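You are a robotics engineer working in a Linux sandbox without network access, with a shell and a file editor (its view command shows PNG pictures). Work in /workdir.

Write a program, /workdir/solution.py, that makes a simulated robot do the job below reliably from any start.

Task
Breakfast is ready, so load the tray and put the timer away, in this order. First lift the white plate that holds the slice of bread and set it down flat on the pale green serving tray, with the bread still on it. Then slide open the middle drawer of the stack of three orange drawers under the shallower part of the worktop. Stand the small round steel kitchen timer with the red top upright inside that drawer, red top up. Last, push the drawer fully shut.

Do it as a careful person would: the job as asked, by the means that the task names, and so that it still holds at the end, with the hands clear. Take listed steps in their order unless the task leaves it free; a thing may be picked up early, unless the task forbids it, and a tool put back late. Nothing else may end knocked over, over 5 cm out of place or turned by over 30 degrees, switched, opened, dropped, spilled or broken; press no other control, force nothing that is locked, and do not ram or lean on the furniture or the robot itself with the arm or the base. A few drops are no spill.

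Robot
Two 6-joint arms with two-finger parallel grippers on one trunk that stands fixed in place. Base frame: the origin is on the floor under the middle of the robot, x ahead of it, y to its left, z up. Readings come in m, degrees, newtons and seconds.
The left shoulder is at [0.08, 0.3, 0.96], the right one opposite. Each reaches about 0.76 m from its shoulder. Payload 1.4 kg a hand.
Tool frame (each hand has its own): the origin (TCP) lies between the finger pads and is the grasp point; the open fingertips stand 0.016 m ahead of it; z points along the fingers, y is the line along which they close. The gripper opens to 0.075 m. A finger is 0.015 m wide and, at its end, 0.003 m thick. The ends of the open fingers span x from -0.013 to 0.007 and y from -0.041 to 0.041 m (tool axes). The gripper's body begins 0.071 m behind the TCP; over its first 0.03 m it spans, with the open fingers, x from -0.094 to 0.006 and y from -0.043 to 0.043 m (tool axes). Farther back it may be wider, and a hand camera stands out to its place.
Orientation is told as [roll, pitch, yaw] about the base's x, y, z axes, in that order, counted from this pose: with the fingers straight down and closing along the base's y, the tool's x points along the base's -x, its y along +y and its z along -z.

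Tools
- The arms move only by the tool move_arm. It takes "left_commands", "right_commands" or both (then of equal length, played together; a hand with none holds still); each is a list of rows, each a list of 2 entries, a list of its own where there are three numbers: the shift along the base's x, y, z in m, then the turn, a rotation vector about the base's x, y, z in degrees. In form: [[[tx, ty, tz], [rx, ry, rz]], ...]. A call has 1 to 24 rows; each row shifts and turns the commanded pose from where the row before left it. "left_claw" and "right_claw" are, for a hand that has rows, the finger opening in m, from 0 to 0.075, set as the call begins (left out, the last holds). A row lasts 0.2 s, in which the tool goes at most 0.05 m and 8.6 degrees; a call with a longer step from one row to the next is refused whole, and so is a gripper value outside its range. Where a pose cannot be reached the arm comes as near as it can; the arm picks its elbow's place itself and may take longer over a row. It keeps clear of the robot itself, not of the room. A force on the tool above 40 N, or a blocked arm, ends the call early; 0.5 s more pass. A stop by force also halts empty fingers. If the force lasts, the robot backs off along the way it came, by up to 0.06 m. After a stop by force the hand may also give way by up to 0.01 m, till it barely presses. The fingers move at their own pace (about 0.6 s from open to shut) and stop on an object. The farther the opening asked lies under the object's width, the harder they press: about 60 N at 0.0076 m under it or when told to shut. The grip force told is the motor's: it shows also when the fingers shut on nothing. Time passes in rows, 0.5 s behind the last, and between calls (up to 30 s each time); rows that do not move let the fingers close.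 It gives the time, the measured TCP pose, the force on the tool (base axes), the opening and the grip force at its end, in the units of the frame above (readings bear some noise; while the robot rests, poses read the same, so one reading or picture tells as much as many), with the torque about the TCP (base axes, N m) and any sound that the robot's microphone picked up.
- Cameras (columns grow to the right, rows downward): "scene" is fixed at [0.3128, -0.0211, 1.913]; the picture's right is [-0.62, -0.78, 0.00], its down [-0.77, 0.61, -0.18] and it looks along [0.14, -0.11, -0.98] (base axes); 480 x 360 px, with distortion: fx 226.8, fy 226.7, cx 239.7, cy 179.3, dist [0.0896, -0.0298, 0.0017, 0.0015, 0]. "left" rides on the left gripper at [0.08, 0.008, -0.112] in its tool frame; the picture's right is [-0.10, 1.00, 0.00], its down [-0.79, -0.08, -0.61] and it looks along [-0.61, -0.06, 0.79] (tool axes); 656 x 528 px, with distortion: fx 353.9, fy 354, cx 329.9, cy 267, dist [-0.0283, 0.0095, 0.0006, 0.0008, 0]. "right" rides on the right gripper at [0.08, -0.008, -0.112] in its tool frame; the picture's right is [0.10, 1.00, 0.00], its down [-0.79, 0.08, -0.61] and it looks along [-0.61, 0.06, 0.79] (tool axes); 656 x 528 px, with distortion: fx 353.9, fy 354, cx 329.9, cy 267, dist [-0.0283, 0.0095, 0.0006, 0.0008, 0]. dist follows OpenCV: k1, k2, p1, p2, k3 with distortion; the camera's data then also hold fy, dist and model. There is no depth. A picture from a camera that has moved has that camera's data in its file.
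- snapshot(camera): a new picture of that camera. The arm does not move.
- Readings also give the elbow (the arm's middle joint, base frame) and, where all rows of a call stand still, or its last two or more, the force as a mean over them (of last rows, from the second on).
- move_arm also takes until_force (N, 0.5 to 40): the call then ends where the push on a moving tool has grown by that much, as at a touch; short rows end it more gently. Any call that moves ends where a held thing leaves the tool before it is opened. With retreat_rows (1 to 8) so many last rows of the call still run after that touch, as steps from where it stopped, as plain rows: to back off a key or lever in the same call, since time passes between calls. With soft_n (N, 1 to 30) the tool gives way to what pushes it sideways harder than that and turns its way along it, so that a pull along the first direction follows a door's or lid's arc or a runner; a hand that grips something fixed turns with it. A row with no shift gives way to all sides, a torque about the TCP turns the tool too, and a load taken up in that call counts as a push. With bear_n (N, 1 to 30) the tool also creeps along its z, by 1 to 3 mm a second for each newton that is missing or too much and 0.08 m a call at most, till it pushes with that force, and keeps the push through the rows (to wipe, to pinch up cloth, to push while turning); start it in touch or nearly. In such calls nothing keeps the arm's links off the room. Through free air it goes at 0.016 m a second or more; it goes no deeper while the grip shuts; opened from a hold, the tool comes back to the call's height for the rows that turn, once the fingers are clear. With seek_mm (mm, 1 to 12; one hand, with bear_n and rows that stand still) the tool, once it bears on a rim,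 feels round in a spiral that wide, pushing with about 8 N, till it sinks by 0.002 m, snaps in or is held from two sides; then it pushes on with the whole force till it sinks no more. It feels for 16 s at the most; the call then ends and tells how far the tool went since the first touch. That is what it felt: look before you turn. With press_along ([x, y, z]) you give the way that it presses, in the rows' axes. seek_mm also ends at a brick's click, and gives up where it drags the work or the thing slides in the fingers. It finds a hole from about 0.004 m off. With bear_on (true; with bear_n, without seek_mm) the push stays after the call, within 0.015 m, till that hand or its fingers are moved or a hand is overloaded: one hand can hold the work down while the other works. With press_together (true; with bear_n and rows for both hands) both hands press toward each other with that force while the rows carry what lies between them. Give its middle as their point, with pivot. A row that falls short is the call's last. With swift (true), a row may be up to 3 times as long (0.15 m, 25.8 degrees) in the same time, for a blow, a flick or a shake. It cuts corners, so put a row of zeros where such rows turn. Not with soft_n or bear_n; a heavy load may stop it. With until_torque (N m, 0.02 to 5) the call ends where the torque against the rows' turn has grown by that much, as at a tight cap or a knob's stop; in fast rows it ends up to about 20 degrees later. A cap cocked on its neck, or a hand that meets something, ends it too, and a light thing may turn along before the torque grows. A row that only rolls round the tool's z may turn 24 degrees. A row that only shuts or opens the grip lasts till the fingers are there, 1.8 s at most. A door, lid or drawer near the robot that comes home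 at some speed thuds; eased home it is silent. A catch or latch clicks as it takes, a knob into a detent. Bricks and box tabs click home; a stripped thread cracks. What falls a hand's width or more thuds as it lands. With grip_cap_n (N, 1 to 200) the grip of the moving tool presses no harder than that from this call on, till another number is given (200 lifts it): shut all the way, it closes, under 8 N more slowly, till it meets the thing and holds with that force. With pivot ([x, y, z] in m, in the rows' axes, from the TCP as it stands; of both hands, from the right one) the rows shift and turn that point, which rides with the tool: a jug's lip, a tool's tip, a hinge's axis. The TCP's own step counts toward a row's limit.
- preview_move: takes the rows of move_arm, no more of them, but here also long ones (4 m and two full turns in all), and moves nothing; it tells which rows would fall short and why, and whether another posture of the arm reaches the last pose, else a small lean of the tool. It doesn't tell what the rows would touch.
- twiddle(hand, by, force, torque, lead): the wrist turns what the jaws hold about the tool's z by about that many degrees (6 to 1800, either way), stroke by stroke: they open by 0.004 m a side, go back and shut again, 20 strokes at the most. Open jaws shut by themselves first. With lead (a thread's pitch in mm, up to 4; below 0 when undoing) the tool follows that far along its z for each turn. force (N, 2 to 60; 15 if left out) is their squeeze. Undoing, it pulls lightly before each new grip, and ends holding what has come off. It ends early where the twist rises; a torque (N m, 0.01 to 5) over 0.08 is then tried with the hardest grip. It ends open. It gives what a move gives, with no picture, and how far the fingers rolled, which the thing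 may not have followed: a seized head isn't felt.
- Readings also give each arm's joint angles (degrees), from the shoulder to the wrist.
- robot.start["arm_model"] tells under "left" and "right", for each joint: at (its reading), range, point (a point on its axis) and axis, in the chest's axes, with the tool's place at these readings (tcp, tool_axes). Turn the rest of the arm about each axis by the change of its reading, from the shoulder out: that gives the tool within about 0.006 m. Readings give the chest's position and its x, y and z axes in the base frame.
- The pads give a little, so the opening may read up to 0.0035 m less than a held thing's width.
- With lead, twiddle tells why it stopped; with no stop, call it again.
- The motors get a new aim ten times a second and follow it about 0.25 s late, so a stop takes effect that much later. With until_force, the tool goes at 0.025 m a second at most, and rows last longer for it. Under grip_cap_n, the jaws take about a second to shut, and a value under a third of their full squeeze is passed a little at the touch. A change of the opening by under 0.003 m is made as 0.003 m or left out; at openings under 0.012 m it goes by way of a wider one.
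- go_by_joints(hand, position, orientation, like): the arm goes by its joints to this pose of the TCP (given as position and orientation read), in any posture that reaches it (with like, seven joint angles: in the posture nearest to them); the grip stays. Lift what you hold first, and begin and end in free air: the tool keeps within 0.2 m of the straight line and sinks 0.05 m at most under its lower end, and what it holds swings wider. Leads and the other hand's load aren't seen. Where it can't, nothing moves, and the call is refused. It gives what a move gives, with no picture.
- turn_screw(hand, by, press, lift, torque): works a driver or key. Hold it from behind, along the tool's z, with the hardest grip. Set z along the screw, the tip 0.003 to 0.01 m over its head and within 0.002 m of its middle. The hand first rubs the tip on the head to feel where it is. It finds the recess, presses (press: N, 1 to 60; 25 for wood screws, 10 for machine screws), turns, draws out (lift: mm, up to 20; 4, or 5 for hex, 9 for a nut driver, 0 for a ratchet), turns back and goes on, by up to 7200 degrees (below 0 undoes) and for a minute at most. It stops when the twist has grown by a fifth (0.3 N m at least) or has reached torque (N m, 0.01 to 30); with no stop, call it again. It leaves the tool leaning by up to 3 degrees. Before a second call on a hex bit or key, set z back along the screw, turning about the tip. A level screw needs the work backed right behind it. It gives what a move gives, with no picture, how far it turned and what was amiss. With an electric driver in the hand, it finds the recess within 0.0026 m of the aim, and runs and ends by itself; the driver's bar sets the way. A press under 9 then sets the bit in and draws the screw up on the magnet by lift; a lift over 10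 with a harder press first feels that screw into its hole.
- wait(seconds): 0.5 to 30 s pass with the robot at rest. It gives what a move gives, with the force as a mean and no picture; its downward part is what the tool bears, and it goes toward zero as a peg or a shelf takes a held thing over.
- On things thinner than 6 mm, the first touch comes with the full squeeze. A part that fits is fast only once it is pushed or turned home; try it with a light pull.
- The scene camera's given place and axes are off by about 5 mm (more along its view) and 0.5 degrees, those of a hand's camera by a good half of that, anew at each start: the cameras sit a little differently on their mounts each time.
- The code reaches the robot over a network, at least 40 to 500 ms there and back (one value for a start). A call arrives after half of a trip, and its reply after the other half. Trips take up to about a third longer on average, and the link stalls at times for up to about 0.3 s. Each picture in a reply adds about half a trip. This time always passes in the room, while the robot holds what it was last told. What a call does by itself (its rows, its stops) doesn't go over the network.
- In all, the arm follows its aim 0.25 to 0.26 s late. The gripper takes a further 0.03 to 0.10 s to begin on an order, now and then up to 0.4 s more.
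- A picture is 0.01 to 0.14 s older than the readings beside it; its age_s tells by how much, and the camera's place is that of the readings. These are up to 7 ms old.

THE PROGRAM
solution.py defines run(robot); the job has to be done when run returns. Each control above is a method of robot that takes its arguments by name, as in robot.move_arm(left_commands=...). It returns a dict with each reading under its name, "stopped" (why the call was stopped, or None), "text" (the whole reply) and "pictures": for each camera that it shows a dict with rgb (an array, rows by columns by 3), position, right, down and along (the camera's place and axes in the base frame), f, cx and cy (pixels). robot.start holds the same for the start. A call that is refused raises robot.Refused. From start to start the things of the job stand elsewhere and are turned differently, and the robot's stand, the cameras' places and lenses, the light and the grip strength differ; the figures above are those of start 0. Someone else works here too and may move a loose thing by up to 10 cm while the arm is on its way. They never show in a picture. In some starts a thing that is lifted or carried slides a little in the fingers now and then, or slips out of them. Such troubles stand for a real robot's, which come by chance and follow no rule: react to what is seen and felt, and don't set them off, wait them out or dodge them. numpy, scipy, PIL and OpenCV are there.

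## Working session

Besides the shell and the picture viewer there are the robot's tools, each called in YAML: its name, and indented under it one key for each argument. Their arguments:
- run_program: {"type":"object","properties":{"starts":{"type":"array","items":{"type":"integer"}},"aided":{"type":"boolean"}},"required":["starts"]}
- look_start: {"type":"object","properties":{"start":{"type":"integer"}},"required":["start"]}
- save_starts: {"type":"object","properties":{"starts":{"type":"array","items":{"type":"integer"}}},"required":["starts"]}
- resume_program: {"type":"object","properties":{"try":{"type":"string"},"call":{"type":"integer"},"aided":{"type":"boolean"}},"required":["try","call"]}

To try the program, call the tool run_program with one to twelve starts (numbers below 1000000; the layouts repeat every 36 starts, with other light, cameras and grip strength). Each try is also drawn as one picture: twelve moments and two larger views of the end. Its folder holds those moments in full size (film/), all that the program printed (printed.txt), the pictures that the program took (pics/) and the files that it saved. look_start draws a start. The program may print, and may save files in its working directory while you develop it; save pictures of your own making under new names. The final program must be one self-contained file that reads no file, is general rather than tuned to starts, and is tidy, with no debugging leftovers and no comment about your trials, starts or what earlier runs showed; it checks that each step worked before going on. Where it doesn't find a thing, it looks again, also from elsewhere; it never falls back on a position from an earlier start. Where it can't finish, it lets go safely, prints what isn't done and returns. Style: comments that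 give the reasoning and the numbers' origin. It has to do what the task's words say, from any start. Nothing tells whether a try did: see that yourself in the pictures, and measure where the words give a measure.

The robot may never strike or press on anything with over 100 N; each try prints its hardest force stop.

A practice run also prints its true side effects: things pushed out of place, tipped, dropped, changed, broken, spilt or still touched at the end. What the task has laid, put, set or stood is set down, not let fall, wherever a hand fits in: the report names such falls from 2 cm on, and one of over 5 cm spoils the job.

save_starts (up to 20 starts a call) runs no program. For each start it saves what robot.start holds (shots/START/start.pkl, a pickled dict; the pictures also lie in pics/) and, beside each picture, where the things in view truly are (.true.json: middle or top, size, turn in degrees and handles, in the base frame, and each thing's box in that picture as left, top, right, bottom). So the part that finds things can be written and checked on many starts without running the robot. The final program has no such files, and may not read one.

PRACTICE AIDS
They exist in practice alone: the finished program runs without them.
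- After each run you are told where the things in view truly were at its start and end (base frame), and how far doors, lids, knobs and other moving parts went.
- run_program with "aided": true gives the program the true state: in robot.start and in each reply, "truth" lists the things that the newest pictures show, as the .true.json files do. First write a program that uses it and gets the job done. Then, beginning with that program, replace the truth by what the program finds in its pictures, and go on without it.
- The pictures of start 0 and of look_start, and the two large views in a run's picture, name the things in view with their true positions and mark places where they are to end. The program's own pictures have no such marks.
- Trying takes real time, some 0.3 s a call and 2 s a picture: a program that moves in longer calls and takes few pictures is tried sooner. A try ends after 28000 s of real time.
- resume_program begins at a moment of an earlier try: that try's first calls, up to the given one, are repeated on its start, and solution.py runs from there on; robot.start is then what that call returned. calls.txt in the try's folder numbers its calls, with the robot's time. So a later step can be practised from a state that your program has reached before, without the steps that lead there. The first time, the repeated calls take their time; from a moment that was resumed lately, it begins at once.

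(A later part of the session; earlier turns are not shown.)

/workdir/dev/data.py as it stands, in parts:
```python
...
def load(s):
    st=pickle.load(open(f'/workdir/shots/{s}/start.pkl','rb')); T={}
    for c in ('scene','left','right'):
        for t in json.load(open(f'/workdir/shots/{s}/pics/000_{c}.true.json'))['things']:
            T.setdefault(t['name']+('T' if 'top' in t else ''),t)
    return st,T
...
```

run_program:
  starts: [2022,2023,2024,2025,2026,2027,2028,2030,2031,2032,2033,2034]
  aided: true

```text
start 2022: the program ran to its end; ended at 302 s after 174 calls; force stops 0; side effects: none; picture: runs/042_start2022/film.png
truly, at the start (base frame, m): side plate middle [0.7, -0.11, 0.924], turned -90.0 degrees; serving tray top [0.712, -0.417, 0.917], turned 172.0 degrees; linen drawer middle [0.863, 0.292, 0.535], slid to 0.0 (shut 0.0, open 0.4); kitchen timer middle [0.545, -0.01, 0.931], turned -90.0 degrees; dial middle [0.545, -0.01, 0.962], turned to 0.0 degrees (shut 0.0, open 355.0); serving tray middle [0.712, -0.417, 0.923], turned 171.0 degrees; utensil drawer middle [0.707, -0.233, 0.767], slid to 0.0 (shut 0.0, open 0.4); slice of bread middle [0.699, -0.11, 0.927]; disposal switch middle [0.68, 0.583, 0.77], turned to -7.0 degrees (shut -7.0, open 7.0)
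truly, at the end (base frame, m): side plate middle [0.75, -0.418, 0.927], turned -107.0 degrees; serving tray top [0.712, -0.417, 0.917], turned 172.0 degrees; linen drawer middle [0.863, 0.292, 0.535], slid to -0.0 (shut 0.0, open 0.4); kitchen timer middle [0.937, 0.287, 0.47], turned -62.0 degrees
truly, parts that move: linen drawer slides from 0 (shut) to 400 (open) mm: 0 at the start, 0 to 366.8 on the way, -0 at the end; dial turns from 0 (shut) to 355 (open) degrees: 0 at the start, 0 to 0 on the way, 0 at the end; utensil drawer slides from 0 (shut) to 400 (open) mm: 0 at the start, 0 to 0 on the way, 0 at the end; disposal switch turns from -7 (shut) to 7 (open) degrees: -7 at the start, -7 to -7 on the way, -7 at the end; kettle switch turns from 0 (shut) to 14 (open) degrees: 0 at the start, 0 to 0 on the way, 0 at the end; tea drawer slides from 0 (shut) to 400 (open) mm: 0 at the start, 0 to 0 on the way, 0 at the end; kettle lid turns from 0 (shut) to 82 (open) degrees: -0 at the start, -0 to -0 on the way, -0 at the end; cutlery drawer slides from 0 (shut) to 400 (open) mm: 0 at the start, 0 to 0 on the way, -0 at the end

start 2023: the program ran to its end; ended at 295 s after 181 calls; force stops 0; side effects: none; picture: runs/042_start2023/film.png
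truly, at the start (base frame, m): side plate middle [0.65, -0.16, 0.924], turned -90.0 degrees; serving tray top [0.661, -0.475, 0.917], turned -173.0 degrees; linen drawer middle [0.813, 0.242, 0.535], slid to 0.0 (shut 0.0, open 0.4); kitchen timer middle [0.495, -0.06, 0.931], turned -90.0 degrees; dial middle [0.495, -0.06, 0.962], turned to 0.0 degrees (shut 0.0, open 355.0); disposal switch middle [0.63, 0.533, 0.77], turned to -7.0 degrees (shut -7.0, open 7.0); utensil drawer middle [0.657, -0.283, 0.767], slid to 0.0 (shut 0.0, open 0.4); slice of bread middle [0.649, -0.16, 0.927]; serving tray middle [0.661, -0.475, 0.923], turned -174.0 degrees; cutlery drawer middle [0.816, 0.242, 0.767], slid to 0.0 (shut 0.0, open 0.4)
truly, at the end (base frame, m): side plate middle [0.703, -0.472, 0.927], turned -103.0 degrees; serving tray top [0.661, -0.475, 0.917], turned -173.0 degrees; linen drawer middle [0.813, 0.242, 0.535], slid to 0.0 (shut 0.0, open 0.4); kitchen timer middle [0.885, 0.238, 0.47], turned -57.0 degrees
truly, parts that move: linen drawer slides from 0 (shut) to 400 (open) mm: 0 at the start, 0 to 346.9 on the way, 0 at the end; dial turns from 0 (shut) to 355 (open) degrees: 0 at the start, 0 to 0 on the way, 0 at the end; disposal switch turns from -7 (shut) to 7 (open) degrees: -7 at the start, -7 to -7 on the way, -7 at the end; utensil drawer slides from 0 (shut) to 400 (open) mm: 0 at the start, 0 to 0 on the way, 0 at the end; cutlery drawer slides from 0 (shut) to 400 (open) mm: 0 at the start, 0 to 0 on the way, -0 at the end; kettle switch turns from 0 (shut) to 14 (open) degrees: 0 at the start, 0 to 0 on the way, 0 at the end; tea drawer slides from 0 (shut) to 400 (open) mm: 0 at the start, 0 to 0 on the way, 0 at the end; pan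 drawer slides from 0 (shut) to 400 (open) mm: 0 at the start, 0 to 0 on the way, 0 at the end

start 2024: the program ran to its end; ended at 316 s after 190 calls; force stops 1, the hardest at 41 N; side effects: cutlery drawer was changed; linen drawer is still touched; picture: runs/042_start2024/film.png
truly, at the start (base frame, m): side plate middle [0.65, -0.26, 0.924], turned -90.0 degrees; serving tray top [0.662, -0.571, 0.917], turned 1.0 degrees; linen drawer middle [0.813, 0.142, 0.535], slid to 0.0 (shut 0.0, open 0.4); kitchen timer middle [0.495, -0.16, 0.931], turned -90.0 degrees; dial middle [0.495, -0.16, 0.962], turned to 0.0 degrees (shut 0.0, open 355.0); slice of bread middle [0.649, -0.26, 0.927]; utensil drawer middle [0.657, -0.383, 0.767], slid to 0.0 (shut 0.0, open 0.4); serving tray middle [0.662, -0.571, 0.923], turned 0.0 degrees
truly, at the end (base frame, m): side plate middle [0.698, -0.564, 0.927], turned -109.0 degrees; serving tray top [0.662, -0.571, 0.917], turned 1.0 degrees; linen drawer middle [0.413, 0.142, 0.535], slid to 0.3998 (shut 0.0, open 0.4); kitchen timer middle [0.478, 0.136, 0.47], turned -93.0 degrees; dial middle [0.478, 0.136, 0.5], turned to 1.0 degrees (shut 0.0, open 355.0); tea towel middle [0.451, 0.144, 0.452], its own corners [[0.284, 0.258, 0.45], [0.285, 0.253, 0.452], [0.292, 0.254, 0.453], [0.297, 0.254, 0.455]], 26% lying open; cutlery drawer middle [0.78, 0.142, 0.767], slid to 0.0358 (shut 0.0, open 0.4)
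truly, parts that move: linen drawer slides from 0 (shut) to 400 (open) mm: 0 at the start, 0 to 399.8 on the way, 399.8 at the end; dial turns from 0 (shut) to 355 (open) degrees: 0 at the start, 0 to 5.9 on the way, 1 at the end; utensil drawer slides from 0 (shut) to 400 (open) mm: 0 at the start, 0 to 0 on the way, 0 at the end; kettle switch turns from 0 (shut) to 14 (open) degrees: 0 at the start, 0 to 0 on the way, 0 at the end; tea drawer slides from 0 (shut) to 400 (open) mm: 0 at the start, 0 to 0 on the way, 0 at the end; cutlery drawer slides from 0 (shut) to 400 (open) mm: 0 at the start, 0 to 35.8 on the way, 35.8 at the end; pan drawer slides from 0 (shut) to 400 (open) mm: 0 at the start, 0 to 0 on the way, 0 at the end
Not done: drawer shut (the drawer's front is not where it was seen).
The hands could not be cleared (the left arm met something on its way).

start 2025: the program ran to its end; ended at 288 s after 176 calls; force stops 0; side effects: none; picture: runs/042_start2025/film.png
truly, at the start (base frame, m): side plate middle [0.65, -0.16, 0.924], turned -90.0 degrees; serving tray top [0.622, -0.48, 0.917], turned -7.0 degrees; linen drawer middle [0.813, 0.242, 0.535], slid to 0.0 (shut 0.0, open 0.4); kitchen timer middle [0.495, -0.06, 0.931], turned -90.0 degrees; dial middle [0.495, -0.06, 0.962], turned to 0.0 degrees (shut 0.0, open 355.0); disposal switch middle [0.63, 0.533, 0.77], turned to -7.0 degrees (shut -7.0, open 7.0); serving tray middle [0.622, -0.48, 0.923], turned -8.0 degrees; utensil drawer middle [0.657, -0.283, 0.767], slid to 0.0 (shut 0.0, open 0.4); slice of bread middle [0.649, -0.16, 0.927]; cutlery drawer middle [0.816, 0.242, 0.767], slid to 0.0 (shut 0.0, open 0.4)
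truly, at the end (base frame, m): side plate middle [0.664, -0.485, 0.927], turned -108.0 degrees; serving tray top [0.622, -0.48, 0.917], turned -7.0 degrees; linen drawer middle [0.813, 0.242, 0.535], slid to 0.0 (shut 0.0, open 0.4); kitchen timer middle [0.857, 0.251, 0.47], turned -55.0 degrees
truly, parts that move: linen drawer slides from 0 (shut) to 400 (open) mm: 0 at the start, 0 to 353 on the way, 0 at the end; dial turns from 0 (shut) to 355 (open) degrees: 0 at the start, 0 to 0 on the way, 0 at the end; disposal switch turns from -7 (shut) to 7 (open) degrees: -7 at the start, -7 to -7 on the way, -7 at the end; utensil drawer slides from 0 (shut) to 400 (open) mm: 0 at the start, 0 to 0 on the way, 0 at the end; cutlery drawer slides from 0 (shut) to 400 (open) mm: 0 at the start, 0 to 0 on the way, -0 at the end; kettle switch turns from 0 (shut) to 14 (open) degrees: 0 at the start, 0 to 0 on the way, 0 at the end; tea drawer slides from 0 (shut) to 400 (open) mm: 0 at the start, 0 to 0 on the way, 0 at the end; pan drawer slides from 0 (shut) to 400 (open) mm: 0 at the start, 0 to 0 on the way, 0 at the end

start 2026: the program ran to its end; ended at 316 s after 182 calls; force stops 0; side effects: none; picture: runs/042_start2026/film.png
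truly, at the start (base frame, m): side plate middle [0.65, -0.26, 0.924], turned -90.0 degrees; serving tray top [0.65, -0.574, 0.917], turned -6.0 degrees; linen drawer middle [0.813, 0.142, 0.535], slid to 0.0 (shut 0.0, open 0.4); kitchen timer middle [0.495, -0.16, 0.931], turned -90.0 degrees; dial middle [0.495, -0.16, 0.962], turned to 0.0 degrees (shut 0.0, open 355.0); slice of bread middle [0.649, -0.26, 0.927]; disposal switch middle [0.63, 0.433, 0.77], turned to -7.0 degrees (shut -7.0, open 7.0); utensil drawer middle [0.657, -0.383, 0.767], slid to 0.0 (shut 0.0, open 0.4); serving tray middle [0.65, -0.574, 0.923], turned -7.0 degrees
truly, at the end (base frame, m): side plate middle [0.689, -0.577, 0.927], turned -107.0 degrees; serving tray top [0.65, -0.574, 0.917], turned -6.0 degrees; linen drawer middle [0.813, 0.142, 0.535], slid to -0.0 (shut 0.0, open 0.4); kitchen timer middle [0.873, 0.131, 0.47], turned -94.0 degrees
truly, parts that move: linen drawer slides from 0 (shut) to 400 (open) mm: 0 at the start, 0 to 340 on the way, -0 at the end; dial turns from 0 (shut) to 355 (open) degrees: 0 at the start, 0 to 0.4 on the way, 0.4 at the end; disposal switch turns from -7 (shut) to 7 (open) degrees: -7 at the start, -7 to -7 on the way, -7 at the end; utensil drawer slides from 0 (shut) to 400 (open) mm: 0 at the start, 0 to 0 on the way, 0 at the end; kettle switch turns from 0 (shut) to 14 (open) degrees: 0 at the start, 0 to 0 on the way, 0 at the end; tea drawer slides from 0 (shut) to 400 (open) mm: 0 at the start, 0 to 0 on the way, 0 at the end; cutlery drawer slides from 0 (shut) to 400 (open) mm: 0 at the start, 0 to 0 on the way, -0 at the end; pan drawer slides from 0 (shut) to 400 (open) mm: 0 at the start, 0 to 0 on the way,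 0 at the end

start 2027: the program ran to its end; ended at 379 s after 244 calls; force stops 1, the hardest at 40 N; side effects: cutlery drawer was changed; linen drawer is still touched; cutlery drawer is still touched; picture: runs/042_start2027/film.png
truly, at the start (base frame, m): side plate middle [0.65, -0.26, 0.924], turned -90.0 degrees; serving tray top [0.683, -0.543, 0.917], turned -175.0 degrees; linen drawer middle [0.813, 0.142, 0.535], slid to 0.0 (shut 0.0, open 0.4); kitchen timer middle [0.495, -0.16, 0.931], turned -90.0 degrees; dial middle [0.495, -0.16, 0.962], turned to 0.0 degrees (shut 0.0, open 355.0); slice of bread middle [0.649, -0.26, 0.927]; utensil drawer middle [0.657, -0.383, 0.767], slid to 0.0 (shut 0.0, open 0.4); serving tray middle [0.683, -0.543, 0.923], turned -176.0 degrees
truly, at the end (base frame, m): side plate middle [0.713, -0.545, 0.927], turned -109.0 degrees; serving tray top [0.683, -0.543, 0.917], turned -175.0 degrees; linen drawer middle [0.436, 0.142, 0.535], slid to 0.3767 (shut 0.0, open 0.4); kitchen timer middle [0.497, 0.14, 0.47], turned -91.0 degrees; dial middle [0.497, 0.14, 0.5], turned to 0.1 degrees (shut 0.0, open 355.0); tea towel middle [0.474, 0.144, 0.452], its own corners [[0.307, 0.258, 0.45], [0.308, 0.253, 0.452], [0.315, 0.254, 0.453], [0.32, 0.254, 0.455]], 26% lying open; cutlery drawer middle [0.792, 0.142, 0.767], slid to 0.0234 (shut 0.0, open 0.4)
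truly, parts that move: linen drawer slides from 0 (shut) to 400 (open) mm: 0 at the start, 0 to 376.7 on the way, 376.7 at the end; dial turns from 0 (shut) to 355 (open) degrees: 0 at the start, 0 to 0.1 on the way, 0.1 at the end; utensil drawer slides from 0 (shut) to 400 (open) mm: 0 at the start, 0 to 0 on the way, 0 at the end; kettle switch turns from 0 (shut) to 14 (open) degrees: 0 at the start, 0 to 0 on the way, 0 at the end; kettle lid turns from 0 (shut) to 82 (open) degrees: -0 at the start, -0 to -0 on the way, -0 at the end; cutlery drawer slides from 0 (shut) to 400 (open) mm: 0 at the start, 0 to 23.4 on the way, 23.4 at the end; pan drawer slides from 0 (shut) to 400 (open) mm: 0 at the start, 0 to 0 on the way, 0 at the end
Not done: drawer shut (the drawer's front is not where it was seen).
The hands could not be cleared (the left arm met something on its way).

start 2028: the program ran to its end; ended at 318 s after 207 calls; force stops 0; side effects: none; picture: runs/042_start2028/film.png
truly, at the start (base frame, m): side plate middle [0.65, -0.21, 0.924], turned -90.0 degrees; serving tray top [0.63, -0.555, 0.917], turned -5.0 degrees; linen drawer middle [0.813, 0.192, 0.535], slid to 0.0 (shut 0.0, open 0.4); kitchen timer middle [0.495, -0.11, 0.931], turned -90.0 degrees; dial middle [0.495, -0.11, 0.962], turned to 0.0 degrees (shut 0.0, open 355.0); slice of bread middle [0.649, -0.21, 0.927]; utensil drawer middle [0.657, -0.333, 0.767], slid to 0.0 (shut 0.0, open 0.4); serving tray middle [0.63, -0.555, 0.923], turned -6.0 degrees
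truly, at the end (base frame, m): side plate middle [0.665, -0.545, 0.927], turned -107.0 degrees; serving tray top [0.63, -0.555, 0.917], turned -5.0 degrees; kitchen timer middle [0.847, 0.188, 0.47], turned -59.0 degrees
truly, parts that move: linen drawer slides from 0 (shut) to 400 (open) mm: 0 at the start, 0 to 335.1 on the way, 0 at the end; dial turns from 0 (shut) to 355 (open) degrees: 0 at the start, 0 to 0 on the way, 0 at the end; utensil drawer slides from 0 (shut) to 400 (open) mm: 0 at the start, 0 to 0 on the way, 0 at the end; kettle switch turns from 0 (shut) to 14 (open) degrees: 0 at the start, 0 to 0 on the way, 0 at the end; kitchen scale tare button slides from 0 (shut) to 2 (open) mm: -0 at the start, -0 to -0 on the way, -0 at the end; cutlery drawer slides from 0 (shut) to 400 (open) mm: 0 at the start, 0 to 0 on the way, -0 at the end

start 2030: the program ran to its end; ended at 321 s after 174 calls; force stops 0; side effects: none; picture: runs/042_start2030/film.png
truly, at the start (base frame, m): side plate middle [0.65, -0.21, 0.924], turned -90.0 degrees; serving tray top [0.656, -0.503, 0.917], turned -177.0 degrees; linen drawer middle [0.813, 0.192, 0.535], slid to 0.0 (shut 0.0, open 0.4); kitchen timer middle [0.495, -0.11, 0.931], turned -90.0 degrees; dial middle [0.495, -0.11, 0.962], turned to 0.0 degrees (shut 0.0, open 355.0); slice of bread middle [0.649, -0.21, 0.927]; utensil drawer middle [0.657, -0.333, 0.767], slid to 0.0 (shut 0.0, open 0.4); serving tray middle [0.656, -0.503, 0.923], turned -178.0 degrees; cutlery drawer middle [0.816, 0.192, 0.767], slid to 0.0 (shut 0.0, open 0.4)
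truly, at the end (base frame, m): side plate middle [0.691, -0.496, 0.927], turned -107.0 degrees; serving tray top [0.656, -0.503, 0.917], turned -177.0 degrees; linen drawer middle [0.813, 0.192, 0.535], slid to 0.0 (shut 0.0, open 0.4); kitchen timer middle [0.884, 0.195, 0.47], turned -60.0 degrees
truly, parts that move: linen drawer slides from 0 (shut) to 400 (open) mm: 0 at the start, 0 to 349.6 on the way, 0 at the end; dial turns from 0 (shut) to 355 (open) degrees: 0 at the start, 0 to 0 on the way, 0 at the end; utensil drawer slides from 0 (shut) to 400 (open) mm: 0 at the start, 0 to 0 on the way, 0 at the end; cutlery drawer slides from 0 (shut) to 400 (open) mm: 0 at the start, 0 to 0 on the way, -0 at the end; kettle switch turns from 0 (shut) to 14 (open) degrees: 0 at the start, 0 to 0 on the way, 0 at the end; tea drawer slides from 0 (shut) to 400 (open) mm: 0 at the start, 0 to 0 on the way, 0 at the end; disposal switch turns from -7 (shut) to 7 (open) degrees: -7 at the start, -7 to -7 on the way, -7 at the end; pan drawer slides from 0 (shut) to 400 (open) mm: 0 at the start, 0 to 0 on the way, 0 at the end

start 2031: the program ran to its end; ended at 179 s after 104 calls; force stops 0; side effects: none; picture: runs/042_start2031/film.png
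truly, at the start (base frame, m): side plate middle [0.75, -0.06, 0.924], turned -90.0 degrees; serving tray top [0.719, -0.346, 0.917], turned 179.0 degrees; linen drawer middle [0.913, 0.342, 0.535], slid to 0.0 (shut 0.0, open 0.4); kitchen timer middle [0.595, 0.04, 0.931], turned -90.0 degrees; serving tray middle [0.719, -0.346, 0.923], turned 178.0 degrees; dial middle [0.595, 0.04, 0.962], turned to 0.0 degrees (shut 0.0, open 355.0); utensil drawer middle [0.757, -0.183, 0.767], slid to 0.0 (shut 0.0, open 0.4); slice of bread middle [0.749, -0.06, 0.927]
truly, at the end (base frame, m): side plate middle [0.767, -0.342, 0.927], turned -107.0 degrees; serving tray top [0.719, -0.346, 0.917], turned 179.0 degrees; linen drawer middle [0.54, 0.342, 0.535], slid to 0.3729 (shut 0.0, open 0.4); kitchen timer middle [0.626, -0.046, 0.931], turned -90.0 degrees; inside of the linen drawer top [0.587, 0.342, 0.449], turned -90.0 degrees
truly, parts that move: linen drawer slides from 0 (shut) to 400 (open) mm: 0 at the start, 0 to 372.9 on the way, 372.9 at the end; dial turns from 0 (shut) to 355 (open) degrees: 0 at the start, 0 to 0 on the way, 0 at the end; utensil drawer slides from 0 (shut) to 400 (open) mm: 0 at the start, 0 to 0 on the way, 0 at the end; kettle switch turns from 0 (shut) to 14 (open) degrees: 0 at the start, 0 to 0 on the way, 0 at the end; tea drawer slides from 0 (shut) to 400 (open) mm: 0 at the start, 0 to 0 on the way, 0 at the end; disposal switch turns from -7 (shut) to 7 (open) degrees: -7 at the start, -7 to -7 on the way, -7 at the end; cutlery drawer slides from 0 (shut) to 400 (open) mm: 0 at the start, 0 to 0 on the way, -0 at the end; pan drawer slides from 0 (shut) to 400 (open) mm: 0 at the start, 0 to 0 on the way, 0 at the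 end
Not done: timer in the drawer, drawer shut (the timer is out of reach).

start 2032: the program ran to its end; ended at 273 s after 179 calls; force stops 0; side effects: none; picture: runs/042_start2032/film.png
truly, at the start (base frame, m): side plate middle [0.65, -0.26, 0.924], turned -90.0 degrees; serving tray top [0.665, -0.558, 0.917], turned -5.0 degrees; linen drawer middle [0.813, 0.142, 0.535], slid to 0.0 (shut 0.0, open 0.4); kitchen timer middle [0.495, -0.16, 0.931], turned -90.0 degrees; dial middle [0.495, -0.16, 0.962], turned to 0.0 degrees (shut 0.0, open 355.0); slice of bread middle [0.649, -0.26, 0.927]; disposal switch middle [0.63, 0.433, 0.77], turned to -7.0 degrees (shut -7.0, open 7.0); utensil drawer middle [0.657, -0.383, 0.767], slid to 0.0 (shut 0.0, open 0.4); serving tray middle [0.665, -0.558, 0.923], turned -6.0 degrees
truly, at the end (base frame, m): side plate middle [0.714, -0.565, 0.927], turned -108.0 degrees; serving tray top [0.665, -0.558, 0.917], turned -5.0 degrees; linen drawer middle [0.813, 0.142, 0.535], slid to 0.0 (shut 0.0, open 0.4); kitchen timer middle [0.851, 0.128, 0.47], turned -93.0 degrees
truly, parts that move: linen drawer slides from 0 (shut) to 400 (open) mm: 0 at the start, 0 to 339 on the way, 0 at the end; dial turns from 0 (shut) to 355 (open) degrees: 0 at the start, 0 to 0 on the way, 0 at the end; disposal switch turns from -7 (shut) to 7 (open) degrees: -7 at the start, -7 to -7 on the way, -7 at the end; utensil drawer slides from 0 (shut) to 400 (open) mm: 0 at the start, 0 to 0 on the way, 0 at the end; kettle switch turns from 0 (shut) to 14 (open) degrees: 0 at the start, 0 to 0 on the way, 0 at the end; tea drawer slides from 0 (shut) to 400 (open) mm: 0 at the start, 0 to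 0 on the way, 0 at the end; kettle lid turns from 0 (shut) to 82 (open) degrees: -0 at the start, -0 to -0 on the way, -0 at the end; cutlery drawer slides from 0 (shut) to 400 (open) mm: 0 at the start, 0 to 0 on the way, -0 at the end

start 2033: the program ran to its end; ended at 261 s after 173 calls; force stops 0; side effects: none; picture: runs/042_start2033/film.png
truly, at the start (base frame, m): side plate middle [0.65, -0.26, 0.924], turned -90.0 degrees; serving tray top [0.652, -0.61, 0.917], turned -178.0 degrees; linen drawer middle [0.813, 0.142, 0.535], slid to 0.0 (shut 0.0, open 0.4); kitchen timer middle [0.495, -0.16, 0.931], turned -90.0 degrees; dial middle [0.495, -0.16, 0.962], turned to 0.0 degrees (shut 0.0, open 355.0); slice of bread middle [0.649, -0.26, 0.927]; utensil drawer middle [0.657, -0.383, 0.767], slid to 0.0 (shut 0.0, open 0.4); serving tray middle [0.652, -0.61, 0.923], turned -179.0 degrees
truly, at the end (base frame, m): side plate middle [0.695, -0.602, 0.927], turned -108.0 degrees; serving tray top [0.652, -0.61, 0.917], turned -178.0 degrees; linen drawer middle [0.813, 0.142, 0.535], slid to 0.0 (shut 0.0, open 0.4); kitchen timer middle [0.868, 0.148, 0.47], turned -76.0 degrees
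truly, parts that move: linen drawer slides from 0 (shut) to 400 (open) mm: 0 at the start, 0 to 340.1 on the way, 0 at the end; dial turns from 0 (shut) to 355 (open) degrees: 0 at the start, 0 to 1 on the way, 1 at the end; utensil drawer slides from 0 (shut) to 400 (open) mm: 0 at the start, 0 to 0 on the way, 0 at the end; kettle switch turns from 0 (shut) to 14 (open) degrees: 0 at the start, 0 to 0 on the way, 0 at the end; tea drawer slides from 0 (shut) to 400 (open) mm: 0 at the start, 0 to 0 on the way, 0 at the end; disposal switch turns from -7 (shut) to 7 (open) degrees: -7 at the start, -7 to -7 on the way, -7 at the end; cutlery drawer slides from 0 (shut) to 400 (open) mm: 0 at the start, 0 to 0 on the way, -0 at the end; pan drawer slides from 0 (shut) to 400 (open) mm: 0 at the start, 0 to 0 on the way, 0 at the end

start 2034: the program ran to its end; ended at 275 s after 174 calls; force stops 0; side effects: none; picture: runs/042_start2034/film.png
truly, at the start (base frame, m): side plate middle [0.65, -0.26, 0.924], turned -90.0 degrees; serving tray top [0.671, -0.617, 0.917], turned 4.0 degrees; linen drawer middle [0.813, 0.142, 0.535], slid to 0.0 (shut 0.0, open 0.4); kitchen timer middle [0.495, -0.16, 0.931], turned -90.0 degrees; dial middle [0.495, -0.16, 0.962], turned to 0.0 degrees (shut 0.0, open 355.0); slice of bread middle [0.649, -0.26, 0.927]; utensil drawer middle [0.657, -0.383, 0.767], slid to 0.0 (shut 0.0, open 0.4); serving tray middle [0.671, -0.617, 0.923], turned 3.0 degrees
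truly, at the end (base frame, m): side plate middle [0.715, -0.615, 0.927], turned -106.0 degrees; serving tray top [0.671, -0.617, 0.917], turned 4.0 degrees; linen drawer middle [0.813, 0.142, 0.535], slid to 0.0 (shut 0.0, open 0.4); kitchen timer middle [0.874, 0.146, 0.47], turned -95.0 degrees
truly, parts that move: linen drawer slides from 0 (shut) to 400 (open) mm: 0 at the start, 0 to 363.9 on the way, 0 at the end; dial turns from 0 (shut) to 355 (open) degrees: 0 at the start, 0 to 0.9 on the way, 0.9 at the end; utensil drawer slides from 0 (shut) to 400 (open) mm: 0 at the start, 0 to 0 on the way, 0 at the end; kettle switch turns from 0 (shut) to 14 (open) degrees: 0 at the start, 0 to 0 on the way, 0 at the end; tea drawer slides from 0 (shut) to 400 (open) mm: 0 at the start, 0 to 0 on the way, 0 at the end; kettle lid turns from 0 (shut) to 82 (open) degrees: -0 at the start, -0 to -0 on the way, -0 at the end; disposal switch turns from -7 (shut) to 7 (open) degrees: -7 at the start, -7 to -7 on the way, -7 at the end; cutlery drawer slides from 0 (shut) to 400 (open) mm: 0 at the start, 0 to 0 on the way, -0 at the end
```

```bash
cd /workdir/runs; for s in 2024 2027; do echo == $s; sed -n '/plan drawer/,$p' 042_start$s/log.txt | grep -vE '  feel|   step|cap|carry|slit' | cut -c1-150 | head -50; done; tail -3 042_start2031/log.txt | cut -c1-200
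```

```text
== 2024
[34] plan drawer ('left', 0.24900000000000003, -90) 0.0344 
[34] pull 0.37 -10 
[34] travel left [-33.  77. 106. -61.  29.  73.] [-10.  49. 124. -36.  22.  59.] 
[43] front [0.1548 0.2507 0.6463] [-8.6, 1.5, 6.9] [-0.0, 0.0]
[74] top [0.1724 0.2499 0.706 ] False [3.8, -2.9, -1.3] [0.0002, -0.0]
[82] flat [0.1629 0.2504 0.7114] [-1.5, 1.2, 3.7] [0.0112, -0.0]
[83] in [0.1725 0.25   0.7078] [-5.3, 1.4, 4.8] [0.0112, -0.0]
[84] top [0.1708 0.2479 0.7014] True [-2.7, 1.5, 5.9] [0.0112, -0.0]
[92] lever [0.1603 0.245  0.6935] [1.1, -0.2, 2.0] [0.0256, -0.0]
[93] lever [0.1083 0.2457 0.6934] [4.7, -1.8, -2.2] [0.0759, -0.0]
[94] stood [0.12   0.2508 0.695 ] [-4.1, 1.5, 1.5] [0.076, -0.0]
[95] deep [0.12   0.2504 0.6866] [-4.5, 1.6, 3.1] [0.076, -0.0]
[96] out [0.0202 0.25   0.6745] 0.0358 4.5 [4.4, -1.3, -1.2] [0.1615, -0.0]
[97] out [-0.1554  0.2493  0.678 ] -0.1542 2.767 [4.0, -1.5, -2.9] [0.3307, -0.0]
[98] out [-0.1927  0.2484  0.6792] -0.1942 2.6346 [4.7, -0.5, -1.0] [0.3669, -0.0]
[100] squeeze 0.0202 35.6 0.3627 [0.3671, -0.0]
[102] travel left [ 80. -25. 125.  45.   0.   0.] direct 
[105] locate upright timer [ 0.508  -0.1656  0.914 ] 0.74 
[105] plan timer (0.013801702368375263, 0.037, 'left', 50, -46.104448969634014, -50.53897560534412, array([0.4976, 0.1361, 0.452 ])) 
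[105] travel left [-46.  34.  55.  40.  -0.   0.] direct 
[118] round [-0.7199  1.5487  0.7933] 44.286 | [0.495, -0.161, 0.931] tilt 0
[119] grip 0.0608 [ 0.49   -0.1748  0.9498] | [0.491, -0.165, 0.931] tilt 0
[143] floor [0.5077 0.1322 0.4933] | [0.508, 0.138, 0.473] tilt 9
[145] let go [0.5126 0.131  0.4944] | [0.511, 0.136, 0.47] tilt 0
[146] off [0.5043 0.1434 0.5798] | [0.511, 0.136, 0.47] tilt 0
[147] travel left [ 80. -25. 125.  45.   0.   0.] direct 
[150] locate upright timer [0.5208 0.1259 0.452 ] 0.85 
[150] travel left [-42.  24. 119.  45.  -7.  48.] direct 
[155] half shut [0.0926 0.2467 0.6869] [0.367, -0.0]
[159] before [-0.021   0.2446  0.6845] [0.367, -0.0]
[161] pushed [0.131  0.2473 0.6851] [0.367, -0.0]
[163] home [0.1633 0.2495 0.6849] [-2.6, 1.4, 3.7] [0.367, -0.0]
[189] travel left [ 80. -25. 125.  45.   0.   0.] [ 30.  42. 107.  -6.   3.  34.] 
[190] STOP stopped in row 13 (left hand): the force on the tool passed its limit at 41 N (the readings are from after the stop); the commande 
== 2027
[42] plan drawer ('left', 0.24900000000000003, -90) 0.0344 
[42] pull 0.37 -10 
[42] travel left [-31.  77. 108. -63.  27.  75.] [ -9.  49. 125. -37.  21.  60.] 
[50] front [0.1528 0.2506 0.6451] [-6.4, 1.4, 6.5] [-0.0, 0.0]
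[80] top [0.1724 0.2492 0.7036] False [2.4, -2.1, 1.2] [0.0001, -0.0]
[88] flat [0.1645 0.2488 0.7103] [-2.4, 1.8, 5.1] [0.0119, -0.0]
[89] in [0.1735 0.2485 0.7042] [-3.1, 1.7, 1.1] [0.0119, -0.0]
[90] top [0.1704 0.2475 0.6969] True [-0.2, 0.0, 5.9] [0.0119, -0.0]
[97] lever [0.1586 0.245  0.6905] [4.6, -1.6, -1.6] [0.0259, -0.0]
[98] lever [0.1095 0.2451 0.6922] [5.3, -1.6, -1.4] [0.071, -0.0]
[99] stood [0.1221 0.2492 0.6956] [-4.2, 2.0, 1.1] [0.0712, -0.0]
[100] deep [0.1217 0.2488 0.6848] [-4.8, 2.0, 2.2] [0.0712, -0.0]
[101] out [0.0171 0.2501 0.6708] 0.0338 4.5 [3.0, -0.5, -0.2] [0.1609, -0.0]
[102] out [-0.1576  0.2466  0.6771] -0.1562 2.6475 [3.0, -0.9, -2.9] [0.3285, -0.0]
[103] out [-0.1934  0.2449  0.6777] -0.1962 2.497 [4.1, -1.0, -3.8] [0.3629, -0.0]
[105] squeeze 0.0194 27.8 0.3604 [0.3631, -0.0]
[107] travel left [ 80. -25. 125.  45.   0.   0.] direct 
[110] locate upright timer [ 0.5035 -0.1559  0.914 ] 0.65 
[110] plan timer (0.03379822960894472, 0.037, 'left', 50, -45.788570913555766, -49.34011415526945, array([0.4997, 0.1457, 0.452 ])) 
[110] travel left [-46.  31.  60.  38.  -0.   0.] direct 
[119] travel left [ 80. -25. 125.  45.   0.   0.] direct 
[123] locate upright timer [ 0.5354 -0.2082  0.914 ] 0.66 
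[123] plan timer (0.04, 0.04, 'right', 26, 10.93409166229966, 18.209486095990798, array([ 0.5055, -0.1534,  0.914 ])) 
[123] travel right [11. 31. 43. 80.  0. -0.] direct 
[131] round [-2.3304  0.3361  2.0171] 77.2608 | [0.527, -0.212, 0.931] tilt 0
[132] grip 0.0608 [ 0.5245 -0.2111  0.9353] | [0.526, -0.21, 0.931] tilt 0
[148] floor [ 0.5086 -0.1548  0.9365] | [0.51, -0.155, 0.932] tilt 1
[150] let go [ 0.5097 -0.1566  0.9371] | [0.51, -0.155, 0.931] tilt 0
[151] off [ 0.5005 -0.1593  1.0265] | [0.51, -0.155, 0.931] tilt 0
[154] travel right [-80. -25. 125.  45.   0.   0.] direct 
[157] locate upright timer [ 0.5191 -0.151   0.914 ] 0.66 
[157] plan timer (0.019844533587791955, 0.037, 'left', 50, -44.49098691888332, -49.34011415526945, array([0.4997, 0.1457, 0.452 ])) 
[157] travel left [-44.  34.  57.  40.   0.  -0.] direct 
[168] round [ 0.8727  2.9701 -2.048 ] 40.3726 | [0.51, -0.155, 0.931] tilt 0
[169] grip 0.0612 [ 0.5069 -0.1646  0.9464] | [0.51, -0.156, 0.931] tilt 0
[194] floor [0.5056 0.1383 0.4839] | [0.507, 0.142, 0.471] tilt 5
[196] let go [0.5095 0.1369 0.4843] | [0.51, 0.14, 0.47] tilt 0
[197] off [0.5007 0.1503 0.567 ] | [0.51, 0.14, 0.47] tilt 0
[198] travel left [ 80. -25. 125.  45.   0.   0.] direct 
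[201] locate upright timer [0.5247 0.1479 0.452 ] 0.62 
[201] travel left [-40.  22. 121.  44.  -6.  51.] direct 
[209] half shut [0.0893 0.2475 0.6852] [0.3631, -0.0]
[213] before [-0.0231  0.2491  0.6815] [0.3631, -0.0]
[215] pushed [0.1302 0.2487 0.6823] [0.3631, -0.0]
[217] home [0.1639 0.2498 0.6837] [-1.4, -0.3, 1.3] [0.3631, -0.0]
[243] travel left [ 80. -25. 125.  45.   0.   0.] direct 
[244] STOP stopped in row 12 (left hand): the force on the tool passed its limit at 40 N (the readings are from after the stop); the commande 
[101] travel left [ 80. -25. 125.  45.   0.   0.] direct 
[104] locate upright timer [ 0.6345 -0.0434  0.914 ] 0.73 
[104] plan timer (0.04, -0.012367502203958375, 'right', 50, 24.066742533021422, 32.772366787856456, array([0.6092, 0.0536, 0.914 ])) 
```

```bash
cd /workdir/dev; cat t2.py; ls ../shots | tr '\n' ' '; grep -h "locate upright timer" ../runs/04[12]*/log.txt | wc -l
```

```text
from lib import *
import time
class R: pass
def mk(hx,hy,yaw=0):
    j=Job.__new__(Job); j.heading=yaw; j.corner=np.array([hx,hy,0])+turn(yaw)@(-0.176,-0.249,0); j.opening=0
    j.tray=np.array([*j.at(0.2,-0.44,0)[:2],yaw]); j.timer=j.at(0.043,-0.053,0)[:2]; return j
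import lib; lib.log=lambda *a,**k:None
if __name__=='__main__':
  for hx,hy,yaw in [(0.668,0.192,0),(0.628,0.542,0),(0.728,0.342,0),(0.578,0.142,0),(0.728,0.242,0),(0.578,0.342,0),(0.628,0.242,0),(0.678,0.442,0),(0.685,-0.202,-45)]:
    j=mk(hx,hy,yaw); j.plan_drawer(); j.opening=j.pull-0.01
    inside = [j.at(x, MIDDLE + y, DRAWER_FLOOR) for y in (0, 0.05, -0.05) for x in (0.04, 0.07, 0.01)]
    t=time.time(); j.arms={h:h for h in SIDE}; pp=j.plan_plate(j.at(0.198,-0.153,0)[:2]); print(pp,end=' '); p=j.plan_timer(inside); print(hx,hy,j.hook,j.pull,j.pull_tilt,np.round(p[:2],3),p[2:4],np.round(p[4:6]),j.local(p[6]).round(2),round(time.time()-t,1))
0 1 10 108 109 11 110 111 112 113 114 115 116 117 118 119 12 120 121 122 123 124 125 126 127 128 129 13 130 131 132 133 134 135 136 137 138 139 14 140 141 142 143 145 147 15 16 17 18 183 19 2 20 21 219 22 23 24 25 26 27 28 29 3 30 31 32 33 34 35 4 5 6 7 8 9 44
```

```bash
cd /workdir/dev; python3 - <<'EOF'
import json,collections
c=collections.defaultdict(list)
for s in range(36):
    T=json.load(open('/workdir/shots/%d/pics/000_scene.true.json'%s)) if False else None
    import glob
    f=glob.glob('/workdir/shots/%d/pics/*scene*.true.json'%s)[0]
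    T=json.load(open(f)); T=T if isinstance(T,list) else T.get('things',T)
    p=[t for t in T if t['name']=='side plate'][0]
    c[(round(p['centre'][0],2),round(p['centre'][1],2))].append(s)
for k in sorted(c): print(k,c[k])
EOF
```

```text
(0.42, -0.5) [3]
(0.6, -0.26) [20]
(0.65, -0.26) [4, 8, 10, 11, 16, 17, 18, 21, 22, 23, 25, 26, 27, 28, 29, 32, 33, 34]
(0.65, -0.21) [12, 14, 30]
(0.65, -0.16) [7, 9, 19]
(0.65, -0.06) [35]
(0.65, 0.14) [1]
(0.7, -0.21) [0, 13]
(0.7, -0.11) [6]
(0.7, -0.01) [24]
(0.75, -0.16) [31]
(0.75, -0.06) [2, 5, 15]
```

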